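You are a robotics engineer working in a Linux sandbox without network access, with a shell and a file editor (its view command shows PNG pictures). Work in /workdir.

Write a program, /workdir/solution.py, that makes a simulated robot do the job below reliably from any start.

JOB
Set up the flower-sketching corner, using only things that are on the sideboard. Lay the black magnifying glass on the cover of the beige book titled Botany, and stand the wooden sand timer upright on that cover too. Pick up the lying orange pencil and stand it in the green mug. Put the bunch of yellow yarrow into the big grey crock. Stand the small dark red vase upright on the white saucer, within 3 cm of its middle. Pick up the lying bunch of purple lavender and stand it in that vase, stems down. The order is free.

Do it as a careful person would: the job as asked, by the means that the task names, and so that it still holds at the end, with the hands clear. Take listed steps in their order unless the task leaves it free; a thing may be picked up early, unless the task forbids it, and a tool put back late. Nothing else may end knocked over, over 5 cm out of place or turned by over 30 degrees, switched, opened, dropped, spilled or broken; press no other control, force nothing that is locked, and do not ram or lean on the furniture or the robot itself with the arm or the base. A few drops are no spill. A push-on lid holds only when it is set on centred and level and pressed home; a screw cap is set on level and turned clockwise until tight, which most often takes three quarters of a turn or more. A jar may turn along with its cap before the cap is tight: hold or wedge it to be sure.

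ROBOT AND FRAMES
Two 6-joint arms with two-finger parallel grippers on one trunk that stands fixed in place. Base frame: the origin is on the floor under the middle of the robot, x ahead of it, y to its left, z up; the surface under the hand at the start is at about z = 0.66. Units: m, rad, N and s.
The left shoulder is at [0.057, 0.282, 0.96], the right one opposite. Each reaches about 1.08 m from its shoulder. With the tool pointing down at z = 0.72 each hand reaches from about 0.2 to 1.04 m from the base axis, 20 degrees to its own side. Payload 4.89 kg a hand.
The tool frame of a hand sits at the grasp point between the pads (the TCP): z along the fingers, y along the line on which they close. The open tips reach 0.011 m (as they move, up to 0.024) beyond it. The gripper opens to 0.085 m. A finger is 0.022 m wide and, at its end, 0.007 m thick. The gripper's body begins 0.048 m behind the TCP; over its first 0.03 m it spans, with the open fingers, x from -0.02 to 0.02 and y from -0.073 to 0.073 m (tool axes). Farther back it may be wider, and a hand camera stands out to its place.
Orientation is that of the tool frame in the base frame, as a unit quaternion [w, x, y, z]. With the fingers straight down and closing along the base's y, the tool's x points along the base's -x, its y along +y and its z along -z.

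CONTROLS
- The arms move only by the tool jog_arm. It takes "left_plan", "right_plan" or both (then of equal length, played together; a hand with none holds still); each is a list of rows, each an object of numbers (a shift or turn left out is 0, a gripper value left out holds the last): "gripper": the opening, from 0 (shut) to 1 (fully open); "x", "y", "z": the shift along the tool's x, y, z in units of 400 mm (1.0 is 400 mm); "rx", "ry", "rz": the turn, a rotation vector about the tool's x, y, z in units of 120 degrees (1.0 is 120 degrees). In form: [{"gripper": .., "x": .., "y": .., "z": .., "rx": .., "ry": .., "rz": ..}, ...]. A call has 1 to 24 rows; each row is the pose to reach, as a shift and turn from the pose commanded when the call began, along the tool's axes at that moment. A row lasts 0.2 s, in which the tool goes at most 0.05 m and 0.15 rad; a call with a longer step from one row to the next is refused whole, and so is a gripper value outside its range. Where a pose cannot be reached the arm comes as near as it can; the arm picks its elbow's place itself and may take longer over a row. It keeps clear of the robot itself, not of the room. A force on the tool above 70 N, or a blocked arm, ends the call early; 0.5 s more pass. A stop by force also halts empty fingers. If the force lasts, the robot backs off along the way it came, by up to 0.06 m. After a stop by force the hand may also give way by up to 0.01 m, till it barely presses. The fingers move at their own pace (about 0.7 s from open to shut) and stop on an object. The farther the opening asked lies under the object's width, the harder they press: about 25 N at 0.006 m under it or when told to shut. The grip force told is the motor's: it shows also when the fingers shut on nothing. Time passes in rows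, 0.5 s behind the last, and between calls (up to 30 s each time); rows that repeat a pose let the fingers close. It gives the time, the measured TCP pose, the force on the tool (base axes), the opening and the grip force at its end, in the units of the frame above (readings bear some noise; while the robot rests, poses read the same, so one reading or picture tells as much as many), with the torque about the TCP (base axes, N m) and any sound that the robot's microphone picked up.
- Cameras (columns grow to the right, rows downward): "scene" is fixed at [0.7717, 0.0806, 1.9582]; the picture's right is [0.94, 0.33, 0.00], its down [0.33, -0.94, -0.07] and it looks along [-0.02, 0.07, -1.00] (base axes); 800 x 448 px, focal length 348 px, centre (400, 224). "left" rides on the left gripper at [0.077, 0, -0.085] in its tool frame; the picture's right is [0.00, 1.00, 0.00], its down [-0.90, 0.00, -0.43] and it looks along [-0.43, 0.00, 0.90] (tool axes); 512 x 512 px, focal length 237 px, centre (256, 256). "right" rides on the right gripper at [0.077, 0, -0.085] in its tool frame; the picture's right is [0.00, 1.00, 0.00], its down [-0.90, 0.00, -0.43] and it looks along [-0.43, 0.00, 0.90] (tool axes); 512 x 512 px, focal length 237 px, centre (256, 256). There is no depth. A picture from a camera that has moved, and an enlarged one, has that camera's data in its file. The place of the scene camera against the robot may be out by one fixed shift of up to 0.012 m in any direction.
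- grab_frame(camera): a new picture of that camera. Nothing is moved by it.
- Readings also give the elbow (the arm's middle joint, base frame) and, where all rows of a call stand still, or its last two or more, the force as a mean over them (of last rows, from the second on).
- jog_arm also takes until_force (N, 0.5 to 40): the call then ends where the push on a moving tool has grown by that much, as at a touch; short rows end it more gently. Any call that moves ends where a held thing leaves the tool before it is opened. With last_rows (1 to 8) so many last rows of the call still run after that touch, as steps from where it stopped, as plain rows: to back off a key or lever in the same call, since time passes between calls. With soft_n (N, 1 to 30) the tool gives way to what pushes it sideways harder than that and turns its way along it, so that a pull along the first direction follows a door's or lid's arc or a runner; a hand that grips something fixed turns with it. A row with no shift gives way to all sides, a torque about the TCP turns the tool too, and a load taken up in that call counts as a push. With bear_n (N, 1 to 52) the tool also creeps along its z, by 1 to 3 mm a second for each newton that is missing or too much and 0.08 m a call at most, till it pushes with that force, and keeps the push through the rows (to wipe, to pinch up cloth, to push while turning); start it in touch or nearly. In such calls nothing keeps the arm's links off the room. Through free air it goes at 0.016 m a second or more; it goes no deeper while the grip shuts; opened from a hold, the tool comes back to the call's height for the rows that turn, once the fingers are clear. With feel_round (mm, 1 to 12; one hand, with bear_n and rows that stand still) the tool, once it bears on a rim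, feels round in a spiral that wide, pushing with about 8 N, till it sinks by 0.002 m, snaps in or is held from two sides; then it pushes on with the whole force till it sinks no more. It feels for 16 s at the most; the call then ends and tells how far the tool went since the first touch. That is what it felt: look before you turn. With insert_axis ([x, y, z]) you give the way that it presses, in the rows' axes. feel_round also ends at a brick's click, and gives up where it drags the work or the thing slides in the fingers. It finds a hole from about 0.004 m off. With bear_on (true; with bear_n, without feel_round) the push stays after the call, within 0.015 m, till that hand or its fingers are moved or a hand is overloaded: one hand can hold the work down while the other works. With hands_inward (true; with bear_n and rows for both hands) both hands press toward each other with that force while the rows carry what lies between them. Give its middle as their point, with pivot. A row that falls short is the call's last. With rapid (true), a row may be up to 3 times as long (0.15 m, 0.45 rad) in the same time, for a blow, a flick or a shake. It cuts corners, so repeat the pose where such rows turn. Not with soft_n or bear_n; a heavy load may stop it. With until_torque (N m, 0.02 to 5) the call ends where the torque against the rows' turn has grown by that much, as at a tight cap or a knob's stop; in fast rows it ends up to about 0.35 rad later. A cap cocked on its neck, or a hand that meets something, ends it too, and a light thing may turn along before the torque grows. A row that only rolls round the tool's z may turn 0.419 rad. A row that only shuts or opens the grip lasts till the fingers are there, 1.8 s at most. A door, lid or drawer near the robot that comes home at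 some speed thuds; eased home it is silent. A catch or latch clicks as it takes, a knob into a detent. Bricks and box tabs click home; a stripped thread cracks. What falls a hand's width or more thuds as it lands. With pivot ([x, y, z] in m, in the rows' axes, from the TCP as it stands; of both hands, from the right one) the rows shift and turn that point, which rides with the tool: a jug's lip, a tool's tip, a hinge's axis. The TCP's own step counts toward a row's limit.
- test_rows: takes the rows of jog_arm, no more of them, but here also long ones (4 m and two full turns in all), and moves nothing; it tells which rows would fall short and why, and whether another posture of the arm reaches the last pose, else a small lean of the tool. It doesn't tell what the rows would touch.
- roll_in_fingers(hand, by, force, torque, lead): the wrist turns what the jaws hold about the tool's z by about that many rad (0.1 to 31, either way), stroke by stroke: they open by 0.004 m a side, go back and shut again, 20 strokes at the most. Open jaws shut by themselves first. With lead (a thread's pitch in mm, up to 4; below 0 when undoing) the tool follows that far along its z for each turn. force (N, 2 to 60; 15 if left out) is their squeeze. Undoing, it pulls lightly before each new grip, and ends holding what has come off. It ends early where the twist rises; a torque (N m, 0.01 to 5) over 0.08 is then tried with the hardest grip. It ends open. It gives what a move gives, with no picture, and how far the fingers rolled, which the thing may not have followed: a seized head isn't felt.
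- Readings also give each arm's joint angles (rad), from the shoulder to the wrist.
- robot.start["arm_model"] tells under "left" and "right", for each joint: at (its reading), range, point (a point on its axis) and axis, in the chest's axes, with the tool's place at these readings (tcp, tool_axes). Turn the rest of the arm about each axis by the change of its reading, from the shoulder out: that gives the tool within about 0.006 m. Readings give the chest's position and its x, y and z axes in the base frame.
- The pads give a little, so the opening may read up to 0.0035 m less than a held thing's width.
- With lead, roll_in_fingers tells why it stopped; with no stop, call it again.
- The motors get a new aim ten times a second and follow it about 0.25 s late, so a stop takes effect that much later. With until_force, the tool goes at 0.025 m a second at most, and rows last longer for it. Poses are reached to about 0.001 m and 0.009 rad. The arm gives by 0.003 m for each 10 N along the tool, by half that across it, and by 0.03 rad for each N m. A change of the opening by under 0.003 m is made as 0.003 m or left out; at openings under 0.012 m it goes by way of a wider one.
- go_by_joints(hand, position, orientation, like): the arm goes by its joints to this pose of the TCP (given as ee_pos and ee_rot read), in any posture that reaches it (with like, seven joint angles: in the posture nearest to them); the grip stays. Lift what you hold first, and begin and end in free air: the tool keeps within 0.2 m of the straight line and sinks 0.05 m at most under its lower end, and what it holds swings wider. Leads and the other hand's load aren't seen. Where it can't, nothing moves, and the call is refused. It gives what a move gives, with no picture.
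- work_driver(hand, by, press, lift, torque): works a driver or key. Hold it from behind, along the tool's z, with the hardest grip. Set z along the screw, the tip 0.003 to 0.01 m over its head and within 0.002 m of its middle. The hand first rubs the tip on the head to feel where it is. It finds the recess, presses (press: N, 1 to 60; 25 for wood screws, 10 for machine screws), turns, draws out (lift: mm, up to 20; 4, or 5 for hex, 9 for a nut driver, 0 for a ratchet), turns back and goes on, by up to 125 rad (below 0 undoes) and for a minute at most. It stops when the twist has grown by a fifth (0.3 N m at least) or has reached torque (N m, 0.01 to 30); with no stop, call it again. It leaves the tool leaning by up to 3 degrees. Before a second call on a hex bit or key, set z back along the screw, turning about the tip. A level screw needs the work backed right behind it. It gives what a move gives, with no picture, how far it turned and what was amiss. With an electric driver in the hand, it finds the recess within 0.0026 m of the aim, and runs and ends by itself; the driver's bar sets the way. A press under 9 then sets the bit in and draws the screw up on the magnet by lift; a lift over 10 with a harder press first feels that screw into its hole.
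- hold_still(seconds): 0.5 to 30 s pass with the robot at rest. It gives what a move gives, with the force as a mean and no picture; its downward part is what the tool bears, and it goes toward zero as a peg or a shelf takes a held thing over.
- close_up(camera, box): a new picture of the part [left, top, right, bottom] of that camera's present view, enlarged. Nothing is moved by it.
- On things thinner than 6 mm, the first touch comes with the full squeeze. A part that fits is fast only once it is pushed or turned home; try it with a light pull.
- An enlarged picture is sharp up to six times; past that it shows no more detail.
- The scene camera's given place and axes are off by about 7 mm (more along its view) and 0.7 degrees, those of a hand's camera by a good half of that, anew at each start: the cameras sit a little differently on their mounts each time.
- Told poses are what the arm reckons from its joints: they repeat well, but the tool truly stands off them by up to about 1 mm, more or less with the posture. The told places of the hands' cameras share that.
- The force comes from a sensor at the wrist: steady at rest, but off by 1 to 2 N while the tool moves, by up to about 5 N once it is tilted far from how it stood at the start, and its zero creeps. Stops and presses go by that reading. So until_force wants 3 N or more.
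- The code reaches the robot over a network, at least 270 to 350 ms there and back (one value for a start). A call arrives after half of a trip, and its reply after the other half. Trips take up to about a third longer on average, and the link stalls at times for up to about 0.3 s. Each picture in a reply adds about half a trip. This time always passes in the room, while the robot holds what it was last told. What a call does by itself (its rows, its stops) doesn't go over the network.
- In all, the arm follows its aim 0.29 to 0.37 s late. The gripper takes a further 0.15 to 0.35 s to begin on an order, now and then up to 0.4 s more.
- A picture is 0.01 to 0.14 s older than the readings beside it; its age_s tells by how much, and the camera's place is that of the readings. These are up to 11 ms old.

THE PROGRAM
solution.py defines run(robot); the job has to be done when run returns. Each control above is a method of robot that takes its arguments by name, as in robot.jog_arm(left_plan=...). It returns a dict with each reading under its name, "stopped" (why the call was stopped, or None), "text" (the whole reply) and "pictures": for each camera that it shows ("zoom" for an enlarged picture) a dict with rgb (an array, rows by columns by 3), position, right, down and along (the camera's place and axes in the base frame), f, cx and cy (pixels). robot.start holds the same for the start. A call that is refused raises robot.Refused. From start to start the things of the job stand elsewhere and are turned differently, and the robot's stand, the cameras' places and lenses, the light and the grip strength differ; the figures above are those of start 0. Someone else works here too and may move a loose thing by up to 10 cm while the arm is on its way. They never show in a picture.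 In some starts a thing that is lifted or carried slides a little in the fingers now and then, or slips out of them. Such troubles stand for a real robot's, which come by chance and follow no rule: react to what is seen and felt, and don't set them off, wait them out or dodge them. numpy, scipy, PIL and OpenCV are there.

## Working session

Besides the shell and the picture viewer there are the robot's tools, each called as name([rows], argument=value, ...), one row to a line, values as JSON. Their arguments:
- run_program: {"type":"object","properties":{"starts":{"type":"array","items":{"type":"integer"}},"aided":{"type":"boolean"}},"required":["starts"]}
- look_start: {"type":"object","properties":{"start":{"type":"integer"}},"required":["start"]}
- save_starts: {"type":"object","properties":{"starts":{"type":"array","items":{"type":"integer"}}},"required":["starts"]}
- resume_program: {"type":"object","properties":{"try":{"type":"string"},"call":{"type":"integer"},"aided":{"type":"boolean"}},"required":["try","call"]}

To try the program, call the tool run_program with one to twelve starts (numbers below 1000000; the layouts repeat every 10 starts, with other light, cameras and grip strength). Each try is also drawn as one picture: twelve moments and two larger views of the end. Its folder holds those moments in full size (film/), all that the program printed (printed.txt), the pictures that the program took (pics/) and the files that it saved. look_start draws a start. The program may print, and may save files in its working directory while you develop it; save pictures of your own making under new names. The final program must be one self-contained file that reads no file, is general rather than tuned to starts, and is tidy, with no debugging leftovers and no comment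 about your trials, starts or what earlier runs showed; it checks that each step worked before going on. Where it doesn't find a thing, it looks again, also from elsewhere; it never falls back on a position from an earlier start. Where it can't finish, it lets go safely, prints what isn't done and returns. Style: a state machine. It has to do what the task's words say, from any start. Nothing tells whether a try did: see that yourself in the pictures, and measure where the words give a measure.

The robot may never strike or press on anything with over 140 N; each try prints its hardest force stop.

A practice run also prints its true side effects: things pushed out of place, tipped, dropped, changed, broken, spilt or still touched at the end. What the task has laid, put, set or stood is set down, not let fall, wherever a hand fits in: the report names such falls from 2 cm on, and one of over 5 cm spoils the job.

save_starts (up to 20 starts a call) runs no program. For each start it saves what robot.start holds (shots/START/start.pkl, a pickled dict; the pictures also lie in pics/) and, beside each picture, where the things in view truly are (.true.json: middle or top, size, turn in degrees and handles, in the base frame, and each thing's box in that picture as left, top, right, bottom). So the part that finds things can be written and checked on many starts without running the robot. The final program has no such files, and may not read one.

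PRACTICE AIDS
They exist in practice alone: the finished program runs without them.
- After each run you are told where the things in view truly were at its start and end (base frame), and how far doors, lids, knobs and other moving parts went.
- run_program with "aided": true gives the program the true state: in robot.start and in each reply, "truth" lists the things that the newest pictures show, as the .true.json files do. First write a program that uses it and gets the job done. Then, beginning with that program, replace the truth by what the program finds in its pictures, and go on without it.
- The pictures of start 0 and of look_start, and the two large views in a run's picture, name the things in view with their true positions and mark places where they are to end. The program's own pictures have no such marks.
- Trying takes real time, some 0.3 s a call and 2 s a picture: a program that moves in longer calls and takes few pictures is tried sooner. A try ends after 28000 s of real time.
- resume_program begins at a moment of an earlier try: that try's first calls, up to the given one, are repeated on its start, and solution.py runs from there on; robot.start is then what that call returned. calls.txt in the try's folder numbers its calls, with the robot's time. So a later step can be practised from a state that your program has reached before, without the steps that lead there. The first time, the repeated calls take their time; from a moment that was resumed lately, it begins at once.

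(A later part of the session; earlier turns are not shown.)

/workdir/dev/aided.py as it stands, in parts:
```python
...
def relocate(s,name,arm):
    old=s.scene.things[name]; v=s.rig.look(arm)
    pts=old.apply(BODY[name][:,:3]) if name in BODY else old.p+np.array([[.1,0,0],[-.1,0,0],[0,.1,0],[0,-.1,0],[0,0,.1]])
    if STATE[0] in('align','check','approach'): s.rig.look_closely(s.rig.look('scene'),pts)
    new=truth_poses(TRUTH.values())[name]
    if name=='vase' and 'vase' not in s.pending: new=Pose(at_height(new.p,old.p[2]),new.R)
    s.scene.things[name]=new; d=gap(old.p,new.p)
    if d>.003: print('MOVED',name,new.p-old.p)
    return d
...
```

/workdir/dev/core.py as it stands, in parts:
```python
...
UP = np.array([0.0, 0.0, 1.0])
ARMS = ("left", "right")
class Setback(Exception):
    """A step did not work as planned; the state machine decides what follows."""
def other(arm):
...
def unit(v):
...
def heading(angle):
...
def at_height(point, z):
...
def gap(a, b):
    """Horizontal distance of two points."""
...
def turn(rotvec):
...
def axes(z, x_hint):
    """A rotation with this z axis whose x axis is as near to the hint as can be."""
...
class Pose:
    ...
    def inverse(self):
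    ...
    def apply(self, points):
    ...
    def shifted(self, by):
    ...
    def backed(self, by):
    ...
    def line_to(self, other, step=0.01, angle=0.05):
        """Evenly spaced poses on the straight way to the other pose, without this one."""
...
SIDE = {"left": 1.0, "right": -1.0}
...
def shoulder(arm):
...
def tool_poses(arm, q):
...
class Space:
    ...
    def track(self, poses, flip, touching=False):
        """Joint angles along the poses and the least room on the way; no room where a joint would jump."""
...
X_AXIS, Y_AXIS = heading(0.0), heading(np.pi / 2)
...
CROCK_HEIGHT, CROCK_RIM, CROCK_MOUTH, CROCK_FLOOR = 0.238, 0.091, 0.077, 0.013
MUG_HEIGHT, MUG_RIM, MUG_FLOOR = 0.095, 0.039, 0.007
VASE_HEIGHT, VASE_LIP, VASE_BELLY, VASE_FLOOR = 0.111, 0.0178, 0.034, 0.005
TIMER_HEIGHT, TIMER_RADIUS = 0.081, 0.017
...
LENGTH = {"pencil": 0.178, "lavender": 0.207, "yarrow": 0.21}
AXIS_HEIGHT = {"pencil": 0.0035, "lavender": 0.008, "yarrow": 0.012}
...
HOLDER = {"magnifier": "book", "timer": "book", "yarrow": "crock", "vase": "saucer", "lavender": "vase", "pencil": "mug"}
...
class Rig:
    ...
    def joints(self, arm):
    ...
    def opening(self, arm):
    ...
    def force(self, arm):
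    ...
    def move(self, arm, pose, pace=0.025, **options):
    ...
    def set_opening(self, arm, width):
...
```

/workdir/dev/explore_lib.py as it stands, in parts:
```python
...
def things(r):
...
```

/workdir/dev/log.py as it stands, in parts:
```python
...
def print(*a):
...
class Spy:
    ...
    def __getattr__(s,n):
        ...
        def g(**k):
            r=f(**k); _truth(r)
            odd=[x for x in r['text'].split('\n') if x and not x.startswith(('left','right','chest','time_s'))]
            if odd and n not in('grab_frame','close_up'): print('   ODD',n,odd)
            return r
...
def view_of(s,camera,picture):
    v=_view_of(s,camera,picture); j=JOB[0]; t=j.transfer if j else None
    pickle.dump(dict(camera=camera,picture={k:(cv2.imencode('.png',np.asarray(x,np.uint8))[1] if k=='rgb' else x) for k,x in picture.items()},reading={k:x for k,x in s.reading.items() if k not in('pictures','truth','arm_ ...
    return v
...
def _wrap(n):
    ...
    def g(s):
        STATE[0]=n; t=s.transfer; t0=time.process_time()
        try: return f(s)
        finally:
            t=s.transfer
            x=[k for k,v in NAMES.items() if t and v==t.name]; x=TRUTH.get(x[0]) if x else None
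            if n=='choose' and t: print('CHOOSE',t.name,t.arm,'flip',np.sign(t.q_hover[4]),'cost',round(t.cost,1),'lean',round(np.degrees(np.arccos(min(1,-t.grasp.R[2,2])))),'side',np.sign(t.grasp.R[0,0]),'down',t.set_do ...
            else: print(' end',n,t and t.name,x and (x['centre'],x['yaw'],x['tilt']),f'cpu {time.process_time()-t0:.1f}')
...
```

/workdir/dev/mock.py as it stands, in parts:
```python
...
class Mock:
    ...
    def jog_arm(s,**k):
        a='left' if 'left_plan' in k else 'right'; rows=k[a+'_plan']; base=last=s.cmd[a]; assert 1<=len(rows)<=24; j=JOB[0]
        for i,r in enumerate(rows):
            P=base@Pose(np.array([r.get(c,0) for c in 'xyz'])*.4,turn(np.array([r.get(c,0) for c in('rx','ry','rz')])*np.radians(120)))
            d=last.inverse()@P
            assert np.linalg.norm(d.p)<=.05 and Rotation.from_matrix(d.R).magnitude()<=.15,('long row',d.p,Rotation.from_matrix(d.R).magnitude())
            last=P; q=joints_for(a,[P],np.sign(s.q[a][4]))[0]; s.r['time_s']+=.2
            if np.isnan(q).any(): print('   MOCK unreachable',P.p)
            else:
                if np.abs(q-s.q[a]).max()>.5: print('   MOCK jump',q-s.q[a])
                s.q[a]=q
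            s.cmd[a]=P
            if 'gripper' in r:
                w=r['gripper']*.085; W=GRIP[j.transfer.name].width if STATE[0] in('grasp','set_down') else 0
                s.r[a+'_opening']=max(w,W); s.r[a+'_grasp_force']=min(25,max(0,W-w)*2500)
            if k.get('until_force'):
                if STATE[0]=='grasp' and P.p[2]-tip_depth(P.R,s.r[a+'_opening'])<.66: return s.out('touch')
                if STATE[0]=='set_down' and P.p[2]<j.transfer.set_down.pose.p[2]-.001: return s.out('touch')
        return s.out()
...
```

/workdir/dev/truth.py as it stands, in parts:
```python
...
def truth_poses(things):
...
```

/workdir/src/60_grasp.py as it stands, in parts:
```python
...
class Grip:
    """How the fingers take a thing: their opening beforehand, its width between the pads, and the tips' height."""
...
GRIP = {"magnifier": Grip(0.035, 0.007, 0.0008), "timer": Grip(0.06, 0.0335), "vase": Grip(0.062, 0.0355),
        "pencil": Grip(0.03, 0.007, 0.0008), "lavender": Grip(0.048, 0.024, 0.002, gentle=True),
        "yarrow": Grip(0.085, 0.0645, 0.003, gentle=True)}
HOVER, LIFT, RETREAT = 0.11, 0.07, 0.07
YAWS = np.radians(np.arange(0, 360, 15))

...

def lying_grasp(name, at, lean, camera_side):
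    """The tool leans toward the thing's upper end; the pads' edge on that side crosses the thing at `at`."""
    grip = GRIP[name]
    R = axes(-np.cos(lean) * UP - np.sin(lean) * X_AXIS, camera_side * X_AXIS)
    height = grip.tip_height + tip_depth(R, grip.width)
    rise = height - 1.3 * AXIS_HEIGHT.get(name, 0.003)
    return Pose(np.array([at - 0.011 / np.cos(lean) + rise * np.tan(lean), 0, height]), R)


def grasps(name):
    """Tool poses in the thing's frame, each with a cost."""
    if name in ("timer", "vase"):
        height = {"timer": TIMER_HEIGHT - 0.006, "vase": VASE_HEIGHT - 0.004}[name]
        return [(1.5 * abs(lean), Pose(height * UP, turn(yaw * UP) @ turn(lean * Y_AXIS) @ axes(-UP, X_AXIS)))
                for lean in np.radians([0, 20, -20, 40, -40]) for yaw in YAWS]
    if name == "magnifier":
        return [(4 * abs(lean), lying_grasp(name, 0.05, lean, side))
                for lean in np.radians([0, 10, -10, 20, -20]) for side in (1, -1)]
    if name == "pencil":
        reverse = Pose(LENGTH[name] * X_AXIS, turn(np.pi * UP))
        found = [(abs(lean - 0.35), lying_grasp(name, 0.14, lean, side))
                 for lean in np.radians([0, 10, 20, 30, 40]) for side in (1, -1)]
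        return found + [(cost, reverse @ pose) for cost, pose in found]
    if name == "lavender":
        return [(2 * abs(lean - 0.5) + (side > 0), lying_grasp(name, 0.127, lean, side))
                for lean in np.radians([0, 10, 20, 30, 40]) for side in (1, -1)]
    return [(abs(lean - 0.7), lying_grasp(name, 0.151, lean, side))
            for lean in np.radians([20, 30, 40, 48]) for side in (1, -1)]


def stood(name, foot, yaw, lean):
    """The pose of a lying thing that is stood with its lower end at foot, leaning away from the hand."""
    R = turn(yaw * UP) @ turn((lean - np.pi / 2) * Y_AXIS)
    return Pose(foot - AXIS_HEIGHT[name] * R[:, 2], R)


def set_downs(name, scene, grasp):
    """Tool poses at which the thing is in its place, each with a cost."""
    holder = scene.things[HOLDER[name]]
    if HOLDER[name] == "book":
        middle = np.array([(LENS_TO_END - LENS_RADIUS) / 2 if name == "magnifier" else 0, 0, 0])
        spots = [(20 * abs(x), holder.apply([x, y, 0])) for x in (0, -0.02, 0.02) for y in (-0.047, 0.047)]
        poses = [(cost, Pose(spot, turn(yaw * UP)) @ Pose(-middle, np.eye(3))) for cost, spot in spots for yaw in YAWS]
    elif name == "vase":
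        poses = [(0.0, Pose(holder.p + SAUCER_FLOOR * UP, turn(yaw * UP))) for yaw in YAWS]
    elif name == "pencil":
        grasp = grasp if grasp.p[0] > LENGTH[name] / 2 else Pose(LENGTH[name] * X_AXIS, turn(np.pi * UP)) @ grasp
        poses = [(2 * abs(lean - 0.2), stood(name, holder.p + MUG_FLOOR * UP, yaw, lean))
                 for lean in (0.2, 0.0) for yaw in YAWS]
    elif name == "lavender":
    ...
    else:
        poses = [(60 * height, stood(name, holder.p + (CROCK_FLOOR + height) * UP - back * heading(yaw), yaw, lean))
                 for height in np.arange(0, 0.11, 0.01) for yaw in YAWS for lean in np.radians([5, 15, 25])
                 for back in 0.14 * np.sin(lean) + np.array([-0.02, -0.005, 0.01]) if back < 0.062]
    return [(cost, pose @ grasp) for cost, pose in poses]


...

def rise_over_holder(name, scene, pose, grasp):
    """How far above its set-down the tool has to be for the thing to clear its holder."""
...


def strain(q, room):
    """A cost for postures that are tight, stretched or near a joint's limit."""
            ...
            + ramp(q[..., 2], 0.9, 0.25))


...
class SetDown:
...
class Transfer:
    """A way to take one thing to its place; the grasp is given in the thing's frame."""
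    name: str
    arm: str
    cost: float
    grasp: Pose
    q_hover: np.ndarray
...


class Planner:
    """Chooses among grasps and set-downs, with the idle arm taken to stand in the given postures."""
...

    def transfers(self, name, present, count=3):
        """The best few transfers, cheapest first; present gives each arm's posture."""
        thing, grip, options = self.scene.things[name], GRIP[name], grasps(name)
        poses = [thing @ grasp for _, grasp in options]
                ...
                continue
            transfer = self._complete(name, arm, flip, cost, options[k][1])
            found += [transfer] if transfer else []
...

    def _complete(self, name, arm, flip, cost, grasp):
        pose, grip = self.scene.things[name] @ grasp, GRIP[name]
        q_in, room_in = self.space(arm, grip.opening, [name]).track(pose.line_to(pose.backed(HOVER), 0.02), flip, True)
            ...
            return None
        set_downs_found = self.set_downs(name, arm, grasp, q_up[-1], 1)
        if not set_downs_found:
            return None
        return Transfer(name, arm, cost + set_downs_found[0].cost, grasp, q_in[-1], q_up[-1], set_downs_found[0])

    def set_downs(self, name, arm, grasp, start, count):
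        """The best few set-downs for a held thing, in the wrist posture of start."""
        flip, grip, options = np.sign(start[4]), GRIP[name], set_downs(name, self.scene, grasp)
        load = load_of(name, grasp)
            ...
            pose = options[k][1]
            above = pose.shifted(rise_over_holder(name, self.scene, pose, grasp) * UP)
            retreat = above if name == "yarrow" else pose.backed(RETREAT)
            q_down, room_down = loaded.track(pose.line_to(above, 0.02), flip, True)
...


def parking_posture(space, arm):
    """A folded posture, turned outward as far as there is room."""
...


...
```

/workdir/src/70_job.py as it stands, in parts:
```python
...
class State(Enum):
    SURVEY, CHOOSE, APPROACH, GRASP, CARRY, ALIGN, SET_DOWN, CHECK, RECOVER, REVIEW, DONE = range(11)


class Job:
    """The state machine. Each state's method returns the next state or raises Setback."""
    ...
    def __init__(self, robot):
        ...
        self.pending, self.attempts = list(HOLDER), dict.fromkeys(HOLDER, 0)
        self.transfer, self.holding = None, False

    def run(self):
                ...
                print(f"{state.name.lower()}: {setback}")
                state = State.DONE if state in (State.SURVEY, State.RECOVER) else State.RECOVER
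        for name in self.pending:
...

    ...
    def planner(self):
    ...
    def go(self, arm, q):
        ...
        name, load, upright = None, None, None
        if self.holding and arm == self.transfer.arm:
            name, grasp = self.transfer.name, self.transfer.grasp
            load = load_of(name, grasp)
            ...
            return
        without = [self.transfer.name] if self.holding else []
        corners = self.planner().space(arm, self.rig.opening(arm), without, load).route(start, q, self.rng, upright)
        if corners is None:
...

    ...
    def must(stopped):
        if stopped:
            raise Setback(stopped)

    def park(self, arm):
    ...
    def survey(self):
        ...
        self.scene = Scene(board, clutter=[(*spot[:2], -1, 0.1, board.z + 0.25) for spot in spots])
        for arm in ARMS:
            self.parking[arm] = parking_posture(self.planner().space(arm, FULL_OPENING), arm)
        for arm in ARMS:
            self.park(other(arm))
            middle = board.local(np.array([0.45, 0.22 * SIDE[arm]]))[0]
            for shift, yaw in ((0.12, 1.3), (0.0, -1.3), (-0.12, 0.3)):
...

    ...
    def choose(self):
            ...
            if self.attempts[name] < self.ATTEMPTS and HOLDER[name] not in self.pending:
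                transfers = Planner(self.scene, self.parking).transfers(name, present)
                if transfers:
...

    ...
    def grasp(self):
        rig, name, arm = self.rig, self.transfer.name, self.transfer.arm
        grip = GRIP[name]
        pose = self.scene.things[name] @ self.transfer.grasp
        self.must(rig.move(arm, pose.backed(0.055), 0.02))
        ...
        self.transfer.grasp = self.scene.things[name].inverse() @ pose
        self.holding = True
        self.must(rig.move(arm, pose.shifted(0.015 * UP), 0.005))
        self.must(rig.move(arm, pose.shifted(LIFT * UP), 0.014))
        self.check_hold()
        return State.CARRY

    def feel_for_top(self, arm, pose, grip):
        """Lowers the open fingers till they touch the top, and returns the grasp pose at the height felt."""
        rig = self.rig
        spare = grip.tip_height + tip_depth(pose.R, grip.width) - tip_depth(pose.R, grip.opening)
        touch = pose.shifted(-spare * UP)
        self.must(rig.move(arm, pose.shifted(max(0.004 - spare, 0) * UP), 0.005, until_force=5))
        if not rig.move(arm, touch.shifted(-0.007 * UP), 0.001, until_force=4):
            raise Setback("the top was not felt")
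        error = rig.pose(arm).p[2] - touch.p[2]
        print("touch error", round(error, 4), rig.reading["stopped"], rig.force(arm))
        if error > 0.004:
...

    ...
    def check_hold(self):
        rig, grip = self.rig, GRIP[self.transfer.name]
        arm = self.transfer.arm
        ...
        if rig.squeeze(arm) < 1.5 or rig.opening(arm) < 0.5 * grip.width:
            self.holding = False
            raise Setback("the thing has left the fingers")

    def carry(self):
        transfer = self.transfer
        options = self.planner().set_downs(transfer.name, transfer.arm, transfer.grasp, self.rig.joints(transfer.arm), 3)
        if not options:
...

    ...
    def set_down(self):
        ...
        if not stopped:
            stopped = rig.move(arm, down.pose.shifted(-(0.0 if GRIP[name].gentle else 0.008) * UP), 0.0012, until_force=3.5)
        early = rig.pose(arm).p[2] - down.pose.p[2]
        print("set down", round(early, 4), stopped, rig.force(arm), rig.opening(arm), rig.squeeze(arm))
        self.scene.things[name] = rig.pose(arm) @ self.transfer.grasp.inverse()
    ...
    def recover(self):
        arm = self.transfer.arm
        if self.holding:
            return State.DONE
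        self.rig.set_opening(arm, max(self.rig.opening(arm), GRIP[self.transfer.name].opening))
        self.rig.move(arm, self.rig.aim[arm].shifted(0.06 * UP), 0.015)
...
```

View /workdir/dev/o.png

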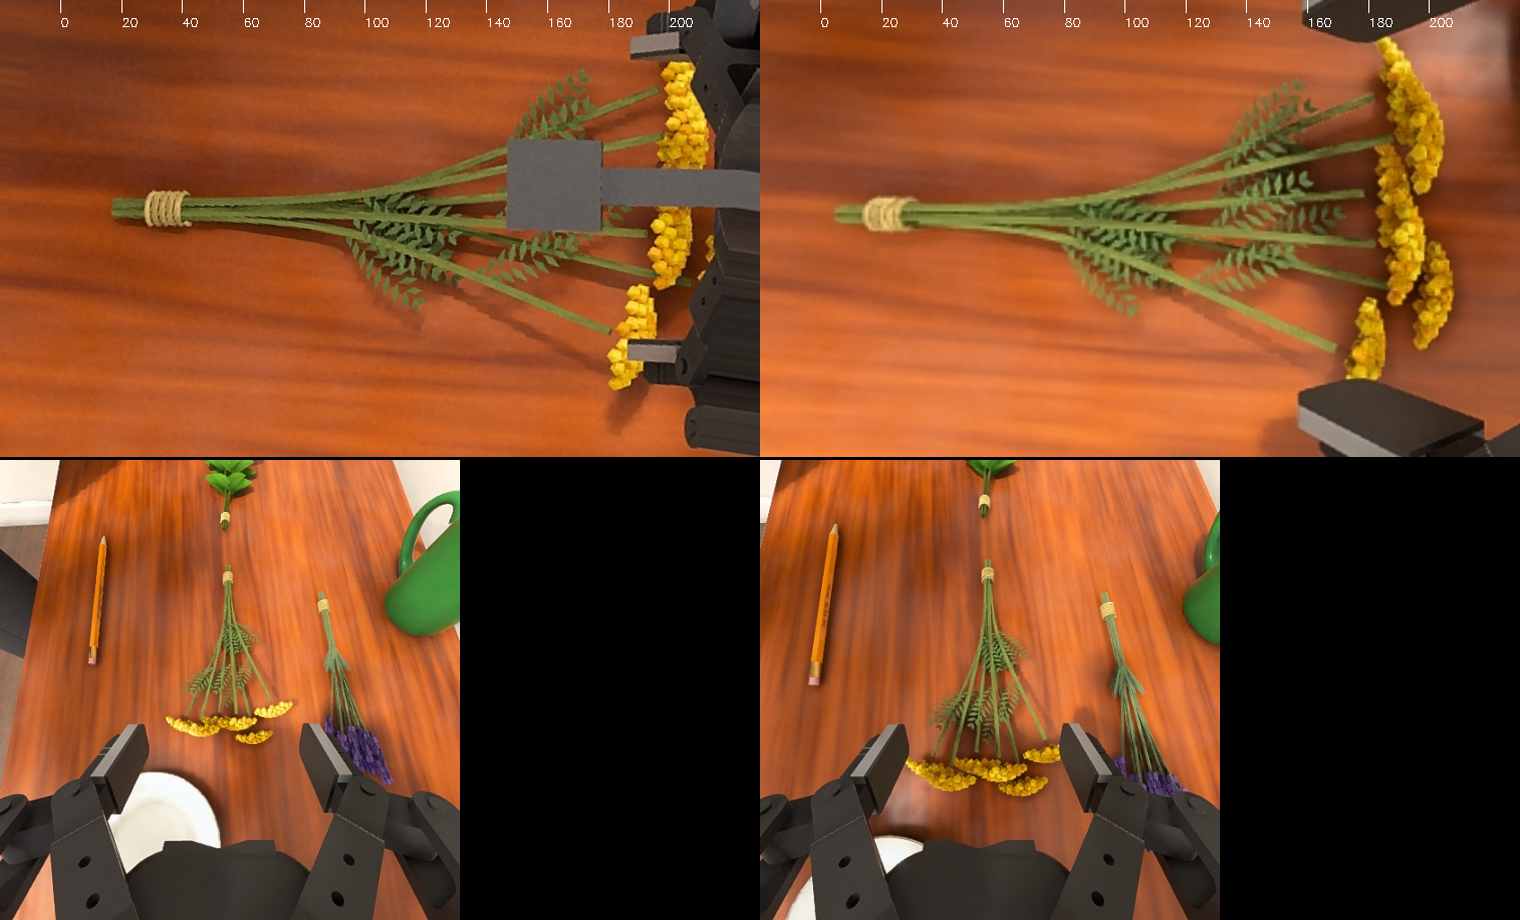

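```bash
cd /workdir && python - <<'EOF'
p='/workdir/src/60_grasp.py'; s=open(p).read()
def rep(a,b,n=1):
    global s
    assert s.count(a)>=1,a
    s=s.replace(a,b)
rep('''        "yarrow": Grip(0.085, 0.0645, 0.003, gentle=True)}''','''        "stems": Grip(0.036, 0.0097, 0.0012, gentle=True), "heads": Grip(0.08, 0.035)}''')
rep('''def lying_grasp(name, at, lean, camera_side):''','''def lying_grasp(hold, at, lean, camera_side):''')
rep('''    grip = GRIP[name]
    R = axes(-np''','''    grip = GRIP[hold]
    R = axes(-np''')
rep('''    rise = height - 1.3 * AXIS_HEIGHT.get(name, 0.003)''','''    rise = height - (0.01 if hold == "lavender" else 0.004)''')
a=s.index("def grasps(name):"); b=s.index("def stood(")
s=s[:a]+'''def grasps(hold):
    """Tool poses in the thing's frame, each with a cost."""
    if hold in ("timer", "vase"):
        height = {"timer": TIMER_HEIGHT - 0.006, "vase": VASE_HEIGHT - 0.004}[hold]
        return [(1.5 * abs(lean), Pose(height * UP, turn(yaw * UP) @ turn(lean * Y_AXIS) @ axes(-UP, X_AXIS)))
                for lean in np.radians([0, 20, -20, 40, -40]) for yaw in YAWS]
    if hold == "heads":
        return [(abs(lean), Pose(HEADS, turn(lean * UP) @ axes(-X_AXIS, side * Y_AXIS)))
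                for lean in np.radians([0, 15, -15, 30, -30]) for side in (1, -1)]
    at, leans, best, weight = {"magnifier": (0.05, [0, 10, -10, 20, -20], 0, 4), "pencil": (0.14, [0, 10, 20, 30, 40], 20, 1),
                               "lavender": (0.127, [0, 10, 20, 30], 20, 2), "stems": (STEM_AT[0], [0, 10, 20], 0, 4)}[hold]
    found = [(weight * np.radians(abs(lean - best)) + (hold == "lavender" and side > 0), lying_grasp(hold, at, np.radians(lean), side))
             for lean in leans for side in (1, -1)]
    return found + [(cost, PENCIL_REVERSED @ pose) for cost, pose in found if hold == "pencil"]


'''+s[b:]
rep('''YAWS = np''','''HEADS = np.array([0.192, 0.0, 0.018])
STEM_AT = [0.045]
PENCIL_REVERSED = Pose(LENGTH["pencil"] * X_AXIS, turn(np.pi * UP))
YAWS = np''')
rep('''def set_downs(name, scene, grasp):
    """Tool poses at which the thing is in its place, each with a cost."""
    holder = scene.things[HOLDER[name]]
    if HOLDER''','''def set_downs(name, hold, scene, grasp):
    """Tool poses at which the thing is in its place, or is offered to the other hand, each with a cost."""
    holder = scene.things[HOLDER[name]]
    if hold == "stems":
        poses = [(0.0, stood(name, np.array([x, y, scene.board.z + 0.12]), yaw, 0.0))
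                 for x in (0.42, 0.5) for y in (0.0, 0.08) for yaw in YAWS]
    elif HOLDER''')
rep('''Pose(LENGTH[name] * X_AXIS, turn(np.pi * UP)) @ grasp''','PENCIL_REVERSED @ grasp')
rep('''        poses = [(60 * height, stood(name, holder.p + (CROCK_FLOOR + height) * UP - back * heading(yaw), yaw, lean))
                 for height in np.arange(0, 0.11, 0.01) for yaw in YAWS for lean in np.radians([5, 15, 25])
                 for back in 0.14 * np.sin(lean) + np.array([-0.02, -0.005, 0.01]) if back < 0.062]''',
'''        poses = [(abs(lean), stood(name, holder.p + CROCK_FLOOR * UP - 0.19 * np.sin(lean) * heading(yaw), yaw, lean))
                 for yaw in YAWS for lean in (0.0, 0.15, -0.15)]''')
rep('''    name: str
    arm: str
    cost''','''    name: str
    hold: str
    arm: str
    cost''')
rep('''    def transfers(self, name, present, count=3):''','''    def transfers(self, name, hold, present, count=3):''')
rep('''self.scene.things[name], GRIP[name], grasps(name)''','''self.scene.things[name], GRIP[hold], grasps(hold)''')
rep('''        for arm in ARMS:
            for flip''','''        for arm in present:
            for flip''')
rep('''self._complete(name, arm, flip, cost, options''','''self._complete(name, hold, arm, flip, cost, options''')
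rep('''def _complete(self, name, arm, flip, cost, grasp):
        pose, grip = self.scene.things[name] @ grasp, GRIP[name]''','''def _complete(self, name, hold, arm, flip, cost, grasp):
        pose, grip = self.scene.things[name] @ grasp, GRIP[hold]''')
rep('self.set_downs(name, arm, grasp, q_up','self.set_downs(name, hold, arm, grasp, q_up')
rep('Transfer(name, arm, cost','Transfer(name, hold, arm, cost')
rep('''def set_downs(self, name, arm, grasp, start, count):''','''def set_downs(self, name, hold, arm, grasp, start, count):''')
rep('''np.sign(start[4]), GRIP[name], set_downs(name, self.scene, grasp)''','''np.sign(start[4]), GRIP[hold], set_downs(name, hold, self.scene, grasp)''')
rep('''            above = pose.shifted(rise_over_holder(name, self.scene, pose, grasp) * UP)
            retreat = above if name == "yarrow" else pose.backed(RETREAT)''','''            above = pose if hold == "stems" else pose.shifted(rise_over_holder(name, self.scene, pose, grasp) * UP)
            retreat = pose.backed(RETREAT)''')
open(p,'w').write(s)

p='/workdir/src/70_job.py'; s=open(p).read()
rep("CARRY, ALIGN, SET_DOWN, CHECK, RECOVER, REVIEW, DONE = range(11)","CARRY, HAND_OVER, ALIGN, SET_DOWN, CHECK, RECOVER, REVIEW, DONE = range(12)")
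rep("self.transfer, self.holding = None, False","self.transfer, self.held = None, {}")
rep('''        if self.holding and arm == self.transfer.arm:
            name, grasp = self.transfer.name, self.transfer.grasp''','''        if arm in self.held:
            name, grasp = self.held[arm].name, self.held[arm].grasp''')
rep('''        without = [self.transfer.name] if self.holding else []\n''','')
rep("self.rig.opening(arm), without, load)","self.rig.opening(arm), [name], load)")
rep('''                transfers = Planner(self.scene, self.parking).transfers(name, present)''','''                if name == "yarrow":
                    giver = max(ARMS, key=lambda arm: gap(shoulder(arm), self.scene.things["crock"].p))
                    transfers = Planner(self.scene, self.parking).transfers(name, "stems", {giver: present[giver]})
                else:
                    transfers = Planner(self.scene, self.parking).transfers(name, name, present)''')
rep('''        self.park(other(arm))
        self.must(self.rig.set_opening(arm, GRIP[name].opening))''','''        if not self.held:
            self.park(other(arm))
        self.must(self.rig.set_opening(arm, GRIP[self.transfer.hold].opening))''')
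rep('''        grip = GRIP[name]
        pose = self''','''        grip = GRIP[self.transfer.hold]
        pose = self''')
rep('''        self.holding = True
''','''        giver = self.held.pop(other(arm), None)
        self.held[arm] = self.transfer
        if giver:
            self.must(rig.set_opening(giver.arm, GRIP[giver.hold].opening))
            self.must(rig.move(giver.arm, giver.set_down.retreat, 0.015))
''')
rep('''        rig, grip = self.rig, GRIP[self.transfer.name]''','''        rig, grip = self.rig, GRIP[self.transfer.hold]''')
rep('''            self.holding = False
            raise''','''            del self.held[arm]
            raise''')
rep('''set_downs(transfer.name, transfer.arm,''','''set_downs(transfer.name, transfer.hold, transfer.arm,''')
rep('''        self.check_hold()
        return State.ALIGN
''','''        self.check_hold()
        return State.HAND_OVER if transfer.hold == "stems" else State.ALIGN

    def hand_over(self):
        name, giver = self.transfer.name, self.transfer.arm
        self.scene.things[name] = self.rig.pose(giver) @ self.transfer.grasp.inverse()
        transfers = self.planner().transfers(name, "heads", {other(giver): self.rig.joints(other(giver))})
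        if not transfers:
            raise Setback("the other hand cannot take over")
        self.transfer = transfers[0]
        return State.APPROACH
''')
rep("(0.0 if GRIP[name].gentle else 0.008)","(0.0 if name == 'lavender' else 0.008)")
rep('''        self.holding = False
        self.must(rig.move(arm, down.re''','''        del self.held[arm]
        self.must(rig.move(arm, down.re''')
rep("        if self.holding:\n            return State.DONE","        if self.held:\n            return State.DONE")
rep("GRIP[self.transfer.name].opening","GRIP[self.transfer.hold].opening")
rep('''        if stopped:
            raise Setback(stopped)
''','''        if stopped:
            raise Setback(stopped)
''')
rep('''                state = State.DONE if state in (State.SURVEY, State.RECOVER) else State.RECOVER''','''                if "left the tool" in str(setback):
                    self.held.pop(self.transfer.arm, None)
                state = State.DONE if state in (State.SURVEY, State.RECOVER) else State.RECOVER''')
open(p,'w').write(s)

p='/workdir/dev/log.py'; s=open(p).read()
rep("holding=j and j.holding","holding=j and list(j.held),hold=t and t.hold")
rep("if n=='choose' and t: print('CHOOSE',t.name,","if n in('choose','hand_over') and t: print('CHOOSE',t.hold,")
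rep("odd=[x for","odd=[x[:x.find(';')][:110] for")
open(p,'w').write(s)
p='/workdir/dev/mock.py'; s=open(p).read()
rep("GRIP[j.transfer.name].width if STATE[0] in('grasp','set_down') else 0","GRIP[j.transfer.hold].width if STATE[0] in('grasp','set_down') and a==j.transfer.arm else 0")
open(p,'w').write(s)
p='/workdir/dev/aided.py'; s=open(p).read()
rep("    new=truth_poses(TRUTH.values())[name]\n","""    new=truth_poses(TRUTH.values())[name]
    if name=='yarrow' and s.held: print('in air: expected centre',old.apply([.105,0,.018]),'axis',old.R[:,0],TRUTH['yarrow bunch']); return 0
""")
open(p,'w').write(s)
p='/workdir/src/70_job.py'; s=open(p).read()
rep(', rig.reading["stopped"], rig.force(arm))',', rig.force(arm))'); rep('round(early, 4), stopped,','round(early, 4), bool(stopped),')
open(p,'w').write(s)
EOF
cat > dev/exp.py <<'EOF'
import glob
_init=Job.__init__
def __init__(s,robot):
    _init(s,robot); s.pending=['yarrow','vase','lavender','pencil']
    k=[int(f.split('/')[-2]) for f in glob.glob('/workdir/shots/*/start.pkl') if pickle.load(open(f,'rb'))['left_ee_pos']==robot.start['left_ee_pos']][0]
    if k%2: GRIP['stems']=Grip(0.036, 0.0097, 0.0012); STEM_AT[0]=.029
Job.__init__=__init__
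EOF
bash dev/mk.sh dev/truth.py dev/log.py dev/aided.py dev/exp.py; python dev/mock.py 0 1 2 3 4 5 6 7 8 9; grep -v " end \|hold\|closed\|asked\|touch err\|set down\|E pencil\|E vase" /tmp/mock/log.txt | cut -c1-170
```

```text
pending ['yarrow', 'vase', 'lavender']
0 calls 21 pics 11 robot s 62 cpu 1.6
pending ['yarrow', 'vase', 'lavender']
1 calls 22 pics 11 robot s 65 cpu 1.4
pending ['yarrow', 'vase', 'lavender', 'pencil']
2 calls 23 pics 11 robot s 67 cpu 1.4
pending ['yarrow', 'vase', 'lavender', 'pencil']
3 calls 22 pics 11 robot s 67 cpu 1.4
pending []
4 calls 95 pics 16 robot s 235 cpu 3.2
pending []
5 calls 78 pics 16 robot s 193 cpu 2.7
pending []
6 calls 100 pics 16 robot s 245 cpu 3.2
pending ['yarrow', 'vase', 'lavender', 'pencil']
7 calls 22 pics 11 robot s 67 cpu 1.4
pending ['yarrow', 'vase', 'lavender', 'pencil']
8 calls 22 pics 11 robot s 66 cpu 1.4
pending ['yarrow', 'vase', 'lavender', 'pencil']
9 calls 22 pics 11 robot s 65 cpu 1.4
   0.0 ===== 0
  35.8 no mug
  35.8 CHOOSE stems left flip 1.0 cost 2.6 lean 10 side -1.0 down [0.4962 0.0141 0.8178] cpu 0.2
  62.0 CHOOSE stems left flip 1.0 cost 2.6 lean 10 side -1.0 down [0.4963 0.0137 0.8178] cpu 0.1
  62.0 hand_over: the other hand cannot take over
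  62.0 Not done: the yarrow is in the crock
  62.0 Not done: the vase stands on the saucer
  62.0 Not done: the lavender stands in the vase
  62.0 ===== 1
  34.2 no mug
  34.2 CHOOSE stems left flip 1.0 cost 2.5 lean 0 side 1.0 down [0.4313 0.0735 0.798 ] cpu 0.2
  65.2 CHOOSE stems left flip 1.0 cost 2.5 lean 0 side 1.0 down [0.4306 0.0739 0.798 ] cpu 0.0
  65.2 hand_over: the other hand cannot take over
  65.2 Not done: the yarrow is in the crock
  65.2 Not done: the vase stands on the saucer
  65.2 Not done: the lavender stands in the vase
  65.2 ===== 2
  35.0 CHOOSE stems left flip 1.0 cost 2.4 lean 0 side 1.0 down [0.4313 0.0735 0.798 ] cpu 0.2
  67.2 CHOOSE stems left flip 1.0 cost 2.4 lean 0 side 1.0 down [0.4313 0.0735 0.798 ] cpu 0.0
  67.2 hand_over: the other hand cannot take over
  67.2 Not done: the yarrow is in the crock
  67.2 Not done: the vase stands on the saucer
  67.2 Not done: the lavender stands in the vase
  67.2 Not done: the pencil stands in the mug
  67.2 ===== 3
  34.2 CHOOSE stems left flip 1.0 cost 2.4 lean 0 side 1.0 down [0.42  0.067 0.798] cpu 0.2
  67.0 CHOOSE stems left flip 1.0 cost 2.4 lean 0 side 1.0 down [0.42   0.0676 0.798 ] cpu 0.0
  67.0 hand_over: the other hand cannot take over
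  67.0 Not done: the yarrow is in the crock
  67.0 Not done: the vase stands on the saucer
  67.0 Not done: the lavender stands in the vase
  67.0 Not done: the pencil stands in the mug
  67.0 ===== 4
  34.4 CHOOSE stems left flip 1.0 cost 2.6 lean 20 side -1.0 down [0.4923 0.0133 0.8058] cpu 0.3
  57.8 CHOOSE heads right flip 1.0 cost 2.6 lean 90 side -1.0 down [ 0.8654 -0.0712  0.865 ] cpu 0.1
 135.8 CHOOSE lavender right flip 1.0 cost 4.2 lean 20 side -1.0 down [0.5313 0.0217 0.8045] cpu 0.5
 235.2 ===== 5
  35.0 no mug
  35.0 CHOOSE stems left flip 1.0 cost 1.7 lean 0 side 1.0 down [0.4292 0.0892 0.798 ] cpu 0.2
  59.6 CHOOSE heads right flip 1.0 cost 2.3 lean 90 side 0.0 down [ 0.714 -0.368  0.865] cpu 0.1
 143.2 CHOOSE lavender right flip 1.0 cost 4.7 lean 20 side -1.0 down [ 0.5557 -0.063   0.8045] cpu 0.4
 185.8 CHOOSE lavender right flip 1.0 cost 4.7 lean 20 side -1.0 down [ 0.5557 -0.063   0.8045] cpu 0.0
 192.8 ===== 6
  34.0 CHOOSE stems left flip -1.0 cost 2.8 lean 0 side 1.0 down [0.4908 0.0092 0.798 ] cpu 0.3
  35.2    MOCK flip left
  63.2 CHOOSE heads right flip 1.0 cost 2.6 lean 90 side -1.0 down [ 0.864  -0.0718  0.865 ] cpu 0.2
 109.6    MOCK flip left
 140.0 CHOOSE lavender left flip 1.0 cost 4.7 lean 20 side -1.0 down [ 0.5113 -0.0383  0.8045] cpu 0.3
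 244.6 ===== 7
  33.8 CHOOSE stems left flip 1.0 cost 2.4 lean 0 side 1.0 down [0.42  0.067 0.798] cpu 0.3
  66.6 CHOOSE stems left flip 1.0 cost 2.4 lean 0 side 1.0 down [0.42   0.0673 0.798 ] cpu 0.0
  66.6 hand_over: the other hand cannot take over
  66.6 Not done: the yarrow is in the crock
  66.6 Not done: the vase stands on the saucer
  66.6 Not done: the lavender stands in the vase
  66.6 Not done: the pencil stands in the mug
  66.6 ===== 8
  35.6 CHOOSE stems left flip 1.0 cost 2.4 lean 0 side 1.0 down [0.4313 0.0735 0.798 ] cpu 0.2
  65.8 CHOOSE stems left flip 1.0 cost 2.4 lean 0 side 1.0 down [0.4305 0.0739 0.798 ] cpu 0.0
  65.8 hand_over: the other hand cannot take over
  65.8 Not done: the yarrow is in the crock
  65.8 Not done: the vase stands on the saucer
  65.8 Not done: the lavender stands in the vase
  65.8 Not done: the pencil stands in the mug
  65.8 ===== 9
  34.4 CHOOSE stems left flip 1.0 cost 2.5 lean 0 side 1.0 down [0.4313 0.0735 0.798 ] cpu 0.2
  65.4 CHOOSE stems left flip 1.0 cost 2.5 lean 0 side 1.0 down [0.4311 0.0736 0.798 ] cpu 0.0
  65.4 hand_over: the other hand cannot take over
  65.4 Not done: the yarrow is in the crock
  65.4 Not done: the vase stands on the saucer
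  65.4 Not done: the lavender stands in the vase
  65.4 Not done: the pencil stands in the mug
```

```bash
cd /workdir && python - <<'EOF'
p='/workdir/src/60_grasp.py'; s=open(p).read()
def rep(a,b,n=1):
    global s
    assert s.count(a)>=1,a
    s=s.replace(a,b)
a=s.index("def rise_over_holder"); b=s.index("def strain")
s=s[:a]+'''def entries(name, hold, arm, scene, pose, grasp):
    """Tool poses clear of the holder from which a straight move leads to the set-down, the best first."""
    if hold == "stems":
        return [pose]
    rim = {"yarrow": CROCK_HEIGHT, "lavender": VASE_HEIGHT, "pencil": MUG_HEIGHT}.get(name, 0.02)
    foot = (pose @ grasp.inverse()).p
    rise = scene.things[HOLDER[name]].p[2] + rim + 0.03 - foot[2]
    toward_arm = np.cross(UP, unit(at_height(shoulder(arm) - foot, 0)))
    leans = [turn(angle * toward_arm) for angle in ((0.0, 0.2, 0.4) if name == "yarrow" else (0.0,))]
    return [Pose(foot + rise * UP + lean @ (pose.p - foot), lean @ pose.R) for lean in leans]


'''+s[b:]
a=s.index("            above = pose if hold"); b=s.index("def parking_posture")
s=s[:a]+'''            retreat = pose.backed(RETREAT)
            if opened.track(pose.line_to(retreat, 0.02), flip, True)[1] < 0.002:
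                continue
            for above in entries(name, hold, arm, self.scene, pose, grasp):
                q_up, room_up = loaded.track(pose.line_to(above, 0.02), flip, True)
                if room_up > 0.002 and q_up[-1, 2] > 0.45:
                    found.append(SetDown(cost, pose, above, q_up[-1], retreat))
                    break
            if len(found) == count:
                break
        return found


'''+s[b:]
open(p,'w').write(s)
p='/workdir/src/70_job.py'; s=open(p).read()
open(p,'w').write(s)
EOF
bash dev/mk.sh dev/truth.py dev/log.py dev/aided.py dev/exp.py; python dev/mock.py 0 1 2 3 4 5 6 7 8 9 | grep pend | tr '\n' ' '; grep -v " end \|hold\|closed\|asked\|touch err\|set down\|E pencil\|E vase\|Not done" /tmp/mock/log.txt | cut -c1-170 | grep -v "E stems\|E lav"
```

```text
pending [] pending ['yarrow', 'vase', 'lavender'] pending ['yarrow', 'vase', 'lavender', 'pencil'] pending ['yarrow', 'vase', 'lavender', 'pencil'] pending [] pending [] pending [] pending ['yarrow', 'vase', 'lavender', 'pencil'] pending ['yarrow', 'vase', 'lavender', 'pencil'] pending ['yarrow', 'vase', 'lavender', 'pencil']    0.0 ===== 0
  35.8 no mug
  62.0 CHOOSE heads right flip 1.0 cost 4.7 lean 90 side -1.0 down [ 0.969  -0.0604  0.8637] cpu 0.1
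 211.4 ===== 1
  34.2 no mug
  65.2 hand_over: the other hand cannot take over
  65.2 ===== 2
  67.2 hand_over: the other hand cannot take over
  67.2 ===== 3
  67.0 hand_over: the other hand cannot take over
  67.0 ===== 4
  57.8 CHOOSE heads right flip 1.0 cost 2.6 lean 90 side 0.0 down [ 0.8698 -0.0721  0.8637] cpu 0.1
 229.4 ===== 5
  35.0 no mug
  59.6 CHOOSE heads right flip 1.0 cost 2.3 lean 90 side 0.0 down [ 0.714 -0.368  0.865] cpu 0.1
 194.2 ===== 6
  35.2    MOCK flip left
  63.2 CHOOSE heads right flip 1.0 cost 2.6 lean 90 side -1.0 down [ 0.864  -0.0718  0.865 ] cpu 0.2
 111.2    MOCK flip left
 238.6 ===== 7
  66.6 hand_over: the other hand cannot take over
  66.6 ===== 8
  65.8 hand_over: the other hand cannot take over
  65.8 ===== 9
  65.4 hand_over: the other hand cannot take over
```

```bash
cd /workdir && python - <<'EOF'
p='/workdir/src/60_grasp.py'; s=open(p).read()
def rep(a,b,n=1):
    global s
    assert s.count(a)>=1,a
    s=s.replace(a,b)
rep('''def set_downs(name, hold, scene, grasp):''','''def set_downs(name, hold, arm, scene, grasp):''')
rep('''set_downs(name, hold, self.scene, grasp)''','''set_downs(name, hold, arm, self.scene, grasp)''')
rep('''        poses = [(0.0, stood(name, np.array([x, y, scene.board.z + 0.12]), yaw, 0.0))
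                 for x in (0.42, 0.5) for y in (0.0, 0.08) for yaw in YAWS]''','''        poses = [(1 + SIDE[arm] * np.sin(yaw), stood(name, np.array([x, y, scene.board.z + 0.12]), yaw, 0.0))
                 for x in (0.42, 0.5) for y in (0.0, -0.08, 0.08) for yaw in YAWS]''')
rep('''                if room_up > 0.002 and q_up[-1, 2] > 0.45:''','''                if room_up > 0.002 and q_up[-1, 2] > 0.45 and (hold != "stems" or self.takeovers(name, arm, q_up[-1], grasp)):''')
rep('''def parking_posture''','''def parking_posture''')
rep('''        return found


def parking''','''        return found

    def takeovers(self, name, giver, q, grasp):
        """Transfers by which the other hand takes the yarrow from the giver in that posture."""
        things = {**self.scene.things, name: tool_poses(giver, q)[0] @ grasp.inverse()}
        planner = Planner(replace(self.scene, things=things), {**self.idle, giver: q})
        return planner.transfers(name, "heads", {other(giver): self.idle[other(giver)]}, 1)


def parking''')
open(p,'w').write(s)
p='/workdir/src/70_job.py'; s=open(p).read()
rep('''self.planner().transfers(name, "heads", {other(giver): self.rig.joints(other(giver))})''','''self.planner().takeovers(name, giver, self.rig.joints(giver), self.transfer.grasp)''')
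open(p,'w').write(s)
EOF
bash dev/mk.sh dev/truth.py dev/log.py dev/aided.py dev/exp.py; python dev/mock.py 0 1 2 3 4 5 6 7 8 9 | grep pend | tr '\n' ' '; grep -v " end \|hold\|closed\|asked\|touch err\|set down\|E pencil\|E vase\|Not done" /tmp/mock/log.txt | cut -c1-170 | grep -v "E lav"
```

```text
pending [] pending [] pending ['yarrow'] pending [] pending [] pending [] pending [] pending [] pending [] pending []    0.0 ===== 0
  35.8 no mug
  35.8 CHOOSE stems left flip 1.0 cost 2.3 lean 10 side -1.0 down [ 0.4962 -0.0659  0.8178] cpu 1.2
  62.0 CHOOSE heads right flip 1.0 cost 4.7 lean 90 side -1.0 down [ 0.969  -0.0604  0.8637] cpu 0.1
 211.2 ===== 1
  34.2 no mug
  34.2 CHOOSE stems left flip 1.0 cost 2.6 lean 20 side -1.0 down [ 0.496  -0.0652  0.8058] cpu 1.0
  57.6 CHOOSE heads right flip 1.0 cost 2.7 lean 90 side -1.0 down [ 0.902  -0.1074  0.8637] cpu 0.1
 198.8 ===== 2
 147.6 ===== 3
  34.2 CHOOSE stems left flip 1.0 cost 2.6 lean 20 side -1.0 down [ 0.416  -0.0652  0.8058] cpu 0.8
  57.8 CHOOSE heads right flip 1.0 cost 2.9 lean 90 side -1.0 down [ 0.9395 -0.1426  0.8637] cpu 0.1
 237.2 ===== 4
  34.4 CHOOSE stems left flip 1.0 cost 2.6 lean 20 side -1.0 down [ 0.496  -0.0652  0.8058] cpu 0.9
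  57.8 CHOOSE heads right flip 1.0 cost 2.5 lean 90 side 0.0 down [ 0.8698 -0.0721  0.8637] cpu 0.1
 229.2 ===== 5
  35.0 no mug
  35.0 CHOOSE stems left flip 1.0 cost 1.9 lean 0 side 1.0 down [0.4265 0.0913 0.798 ] cpu 0.8
  59.6 CHOOSE heads right flip 1.0 cost 2.3 lean 90 side 0.0 down [ 0.7138 -0.3664  0.865 ] cpu 0.1
 198.2 ===== 6
  34.0 CHOOSE stems left flip 1.0 cost 2.6 lean 20 side -1.0 down [ 0.496  -0.0652  0.8058] cpu 0.9
  57.4 CHOOSE heads right flip 1.0 cost 2.5 lean 90 side 0.0 down [ 0.8698 -0.0721  0.8637] cpu 0.1
 235.6 ===== 7
  33.8 CHOOSE stems left flip 1.0 cost 2.5 lean 20 side -1.0 down [ 0.496  -0.0652  0.8058] cpu 0.8
  61.0 CHOOSE heads right flip 1.0 cost 2.9 lean 90 side -1.0 down [ 0.938  -0.1424  0.8637] cpu 0.1
 241.6 ===== 8
  35.6 CHOOSE stems left flip 1.0 cost 2.7 lean 20 side -1.0 down [ 0.496  -0.0652  0.8058] cpu 1.0
  60.0 CHOOSE heads right flip 1.0 cost 3.2 lean 90 side -1.0 down [ 0.938  -0.0714  0.8637] cpu 0.1
 242.6 ===== 9
  34.4 CHOOSE stems left flip 1.0 cost 2.6 lean 20 side -1.0 down [ 0.496  -0.0652  0.8058] cpu 0.9
  57.8 CHOOSE heads right flip 1.0 cost 2.7 lean 90 side -1.0 down [ 0.902  -0.1074  0.8637] cpu 0.1
```

run_program(starts=[4,9], aided=true)

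```text
start 4: the program ran to its end; ended at 82 s after 45 calls; force stops 0; side effects: cut yarrow is still touched; picture: runs/012_start4/film.png
truly, at the start (base frame, m): magnifying glass middle [0.525, -0.178, 0.664], turned 170.0 degrees; botany book middle [0.738, -0.272, 0.696], turned -36.0 degrees; sand timer middle [0.791, 0.07, 0.7], turned 2.0 degrees; pencil middle [0.241, 0.127, 0.664], turned 45.0 degrees; mug top [0.476, 0.414, 0.667], turned -138.0 degrees; yarrow bunch middle [0.4, 0.176, 0.678], turned -49.0 degrees; stoneware crock middle [0.867, -0.077, 0.779], turned -45.0 degrees; glazed vase middle [0.636, 0.108, 0.715], turned 106.0 degrees; saucer middle [0.541, 0.005, 0.669], turned -64.0 degrees; lavender bunch middle [0.518, 0.228, 0.671], turned -52.0 degrees
truly, at the end (base frame, m): magnifying glass middle [0.525, -0.178, 0.664], turned 170.0 degrees; botany book middle [0.738, -0.272, 0.696], turned -36.0 degrees; sand timer middle [0.791, 0.07, 0.7], turned 2.0 degrees; pencil middle [0.241, 0.127, 0.664], turned 45.0 degrees; mug top [0.476, 0.414, 0.667], turned -138.0 degrees; yarrow bunch middle [0.498, -0.072, 0.885], turned 119.0 degrees; stoneware crock middle [0.867, -0.077, 0.779], turned -45.0 degrees; glazed vase middle [0.636, 0.108, 0.715], turned 106.0 degrees; saucer middle [0.541, 0.005, 0.669], turned -64.0 degrees; lavender bunch middle [0.518, 0.228, 0.671], turned -52.0 degrees; tea plant book middle [0.738, -0.272, 0.687], turned -45.0 degrees; field notebook middle [0.738, -0.272, 0.677], turned -44.0 degrees; wild herb book middle [0.738, -0.272, 0.666], turned -53.0 degrees
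pending ['yarrow', 'vase', 'lavender', 'pencil']

start 9: the program ran to its end; ended at 329 s after 181 calls; force stops 0; side effects: cut yarrow broken; picture: runs/012_start9/film.png
truly, at the start (base frame, m): magnifying glass middle [0.431, -0.107, 0.664], turned 144.0 degrees; botany book middle [0.773, -0.308, 0.696], turned -36.0 degrees; sand timer middle [0.704, 0.071, 0.7], turned 149.0 degrees; pencil middle [0.276, 0.091, 0.664], turned 45.0 degrees; mug top [0.39, 0.442, 0.667], turned 39.0 degrees; yarrow bunch middle [0.435, 0.14, 0.678], turned -49.0 degrees; stoneware crock middle [0.902, -0.113, 0.779], turned -45.0 degrees; glazed vase middle [0.775, -0.01, 0.715], turned -84.0 degrees; saucer middle [0.552, -0.066, 0.669], turned -48.0 degrees; lavender bunch middle [0.616, 0.25, 0.671], turned -76.0 degrees
truly, at the end (base frame, m): magnifying glass middle [0.431, -0.107, 0.664], turned 144.0 degrees; botany book middle [0.773, -0.308, 0.696], turned -36.0 degrees; sand timer middle [0.704, 0.071, 0.7], turned 149.0 degrees; pencil middle [0.403, 0.429, 0.742], turned 174.0 degrees; mug top [0.386, 0.443, 0.667], turned 33.0 degrees; yarrow bunch middle [0.882, -0.091, 0.751], turned -144.0 degrees; stoneware crock middle [0.902, -0.113, 0.779], turned -45.0 degrees; glazed vase middle [0.552, -0.066, 0.72], turned -85.0 degrees; saucer middle [0.552, -0.066, 0.669], turned -48.0 degrees; lavender bunch middle [0.549, -0.063, 0.783], turned -115.0 degrees; red vase top [0.552, -0.066, 0.67], turned -85.0 degrees; mug middle [0.401, 0.453, 0.707], turned 33.0 degrees; mint bunch middle [0.264, 0.341, 0.67], turned 127.0 degrees
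pending []
```

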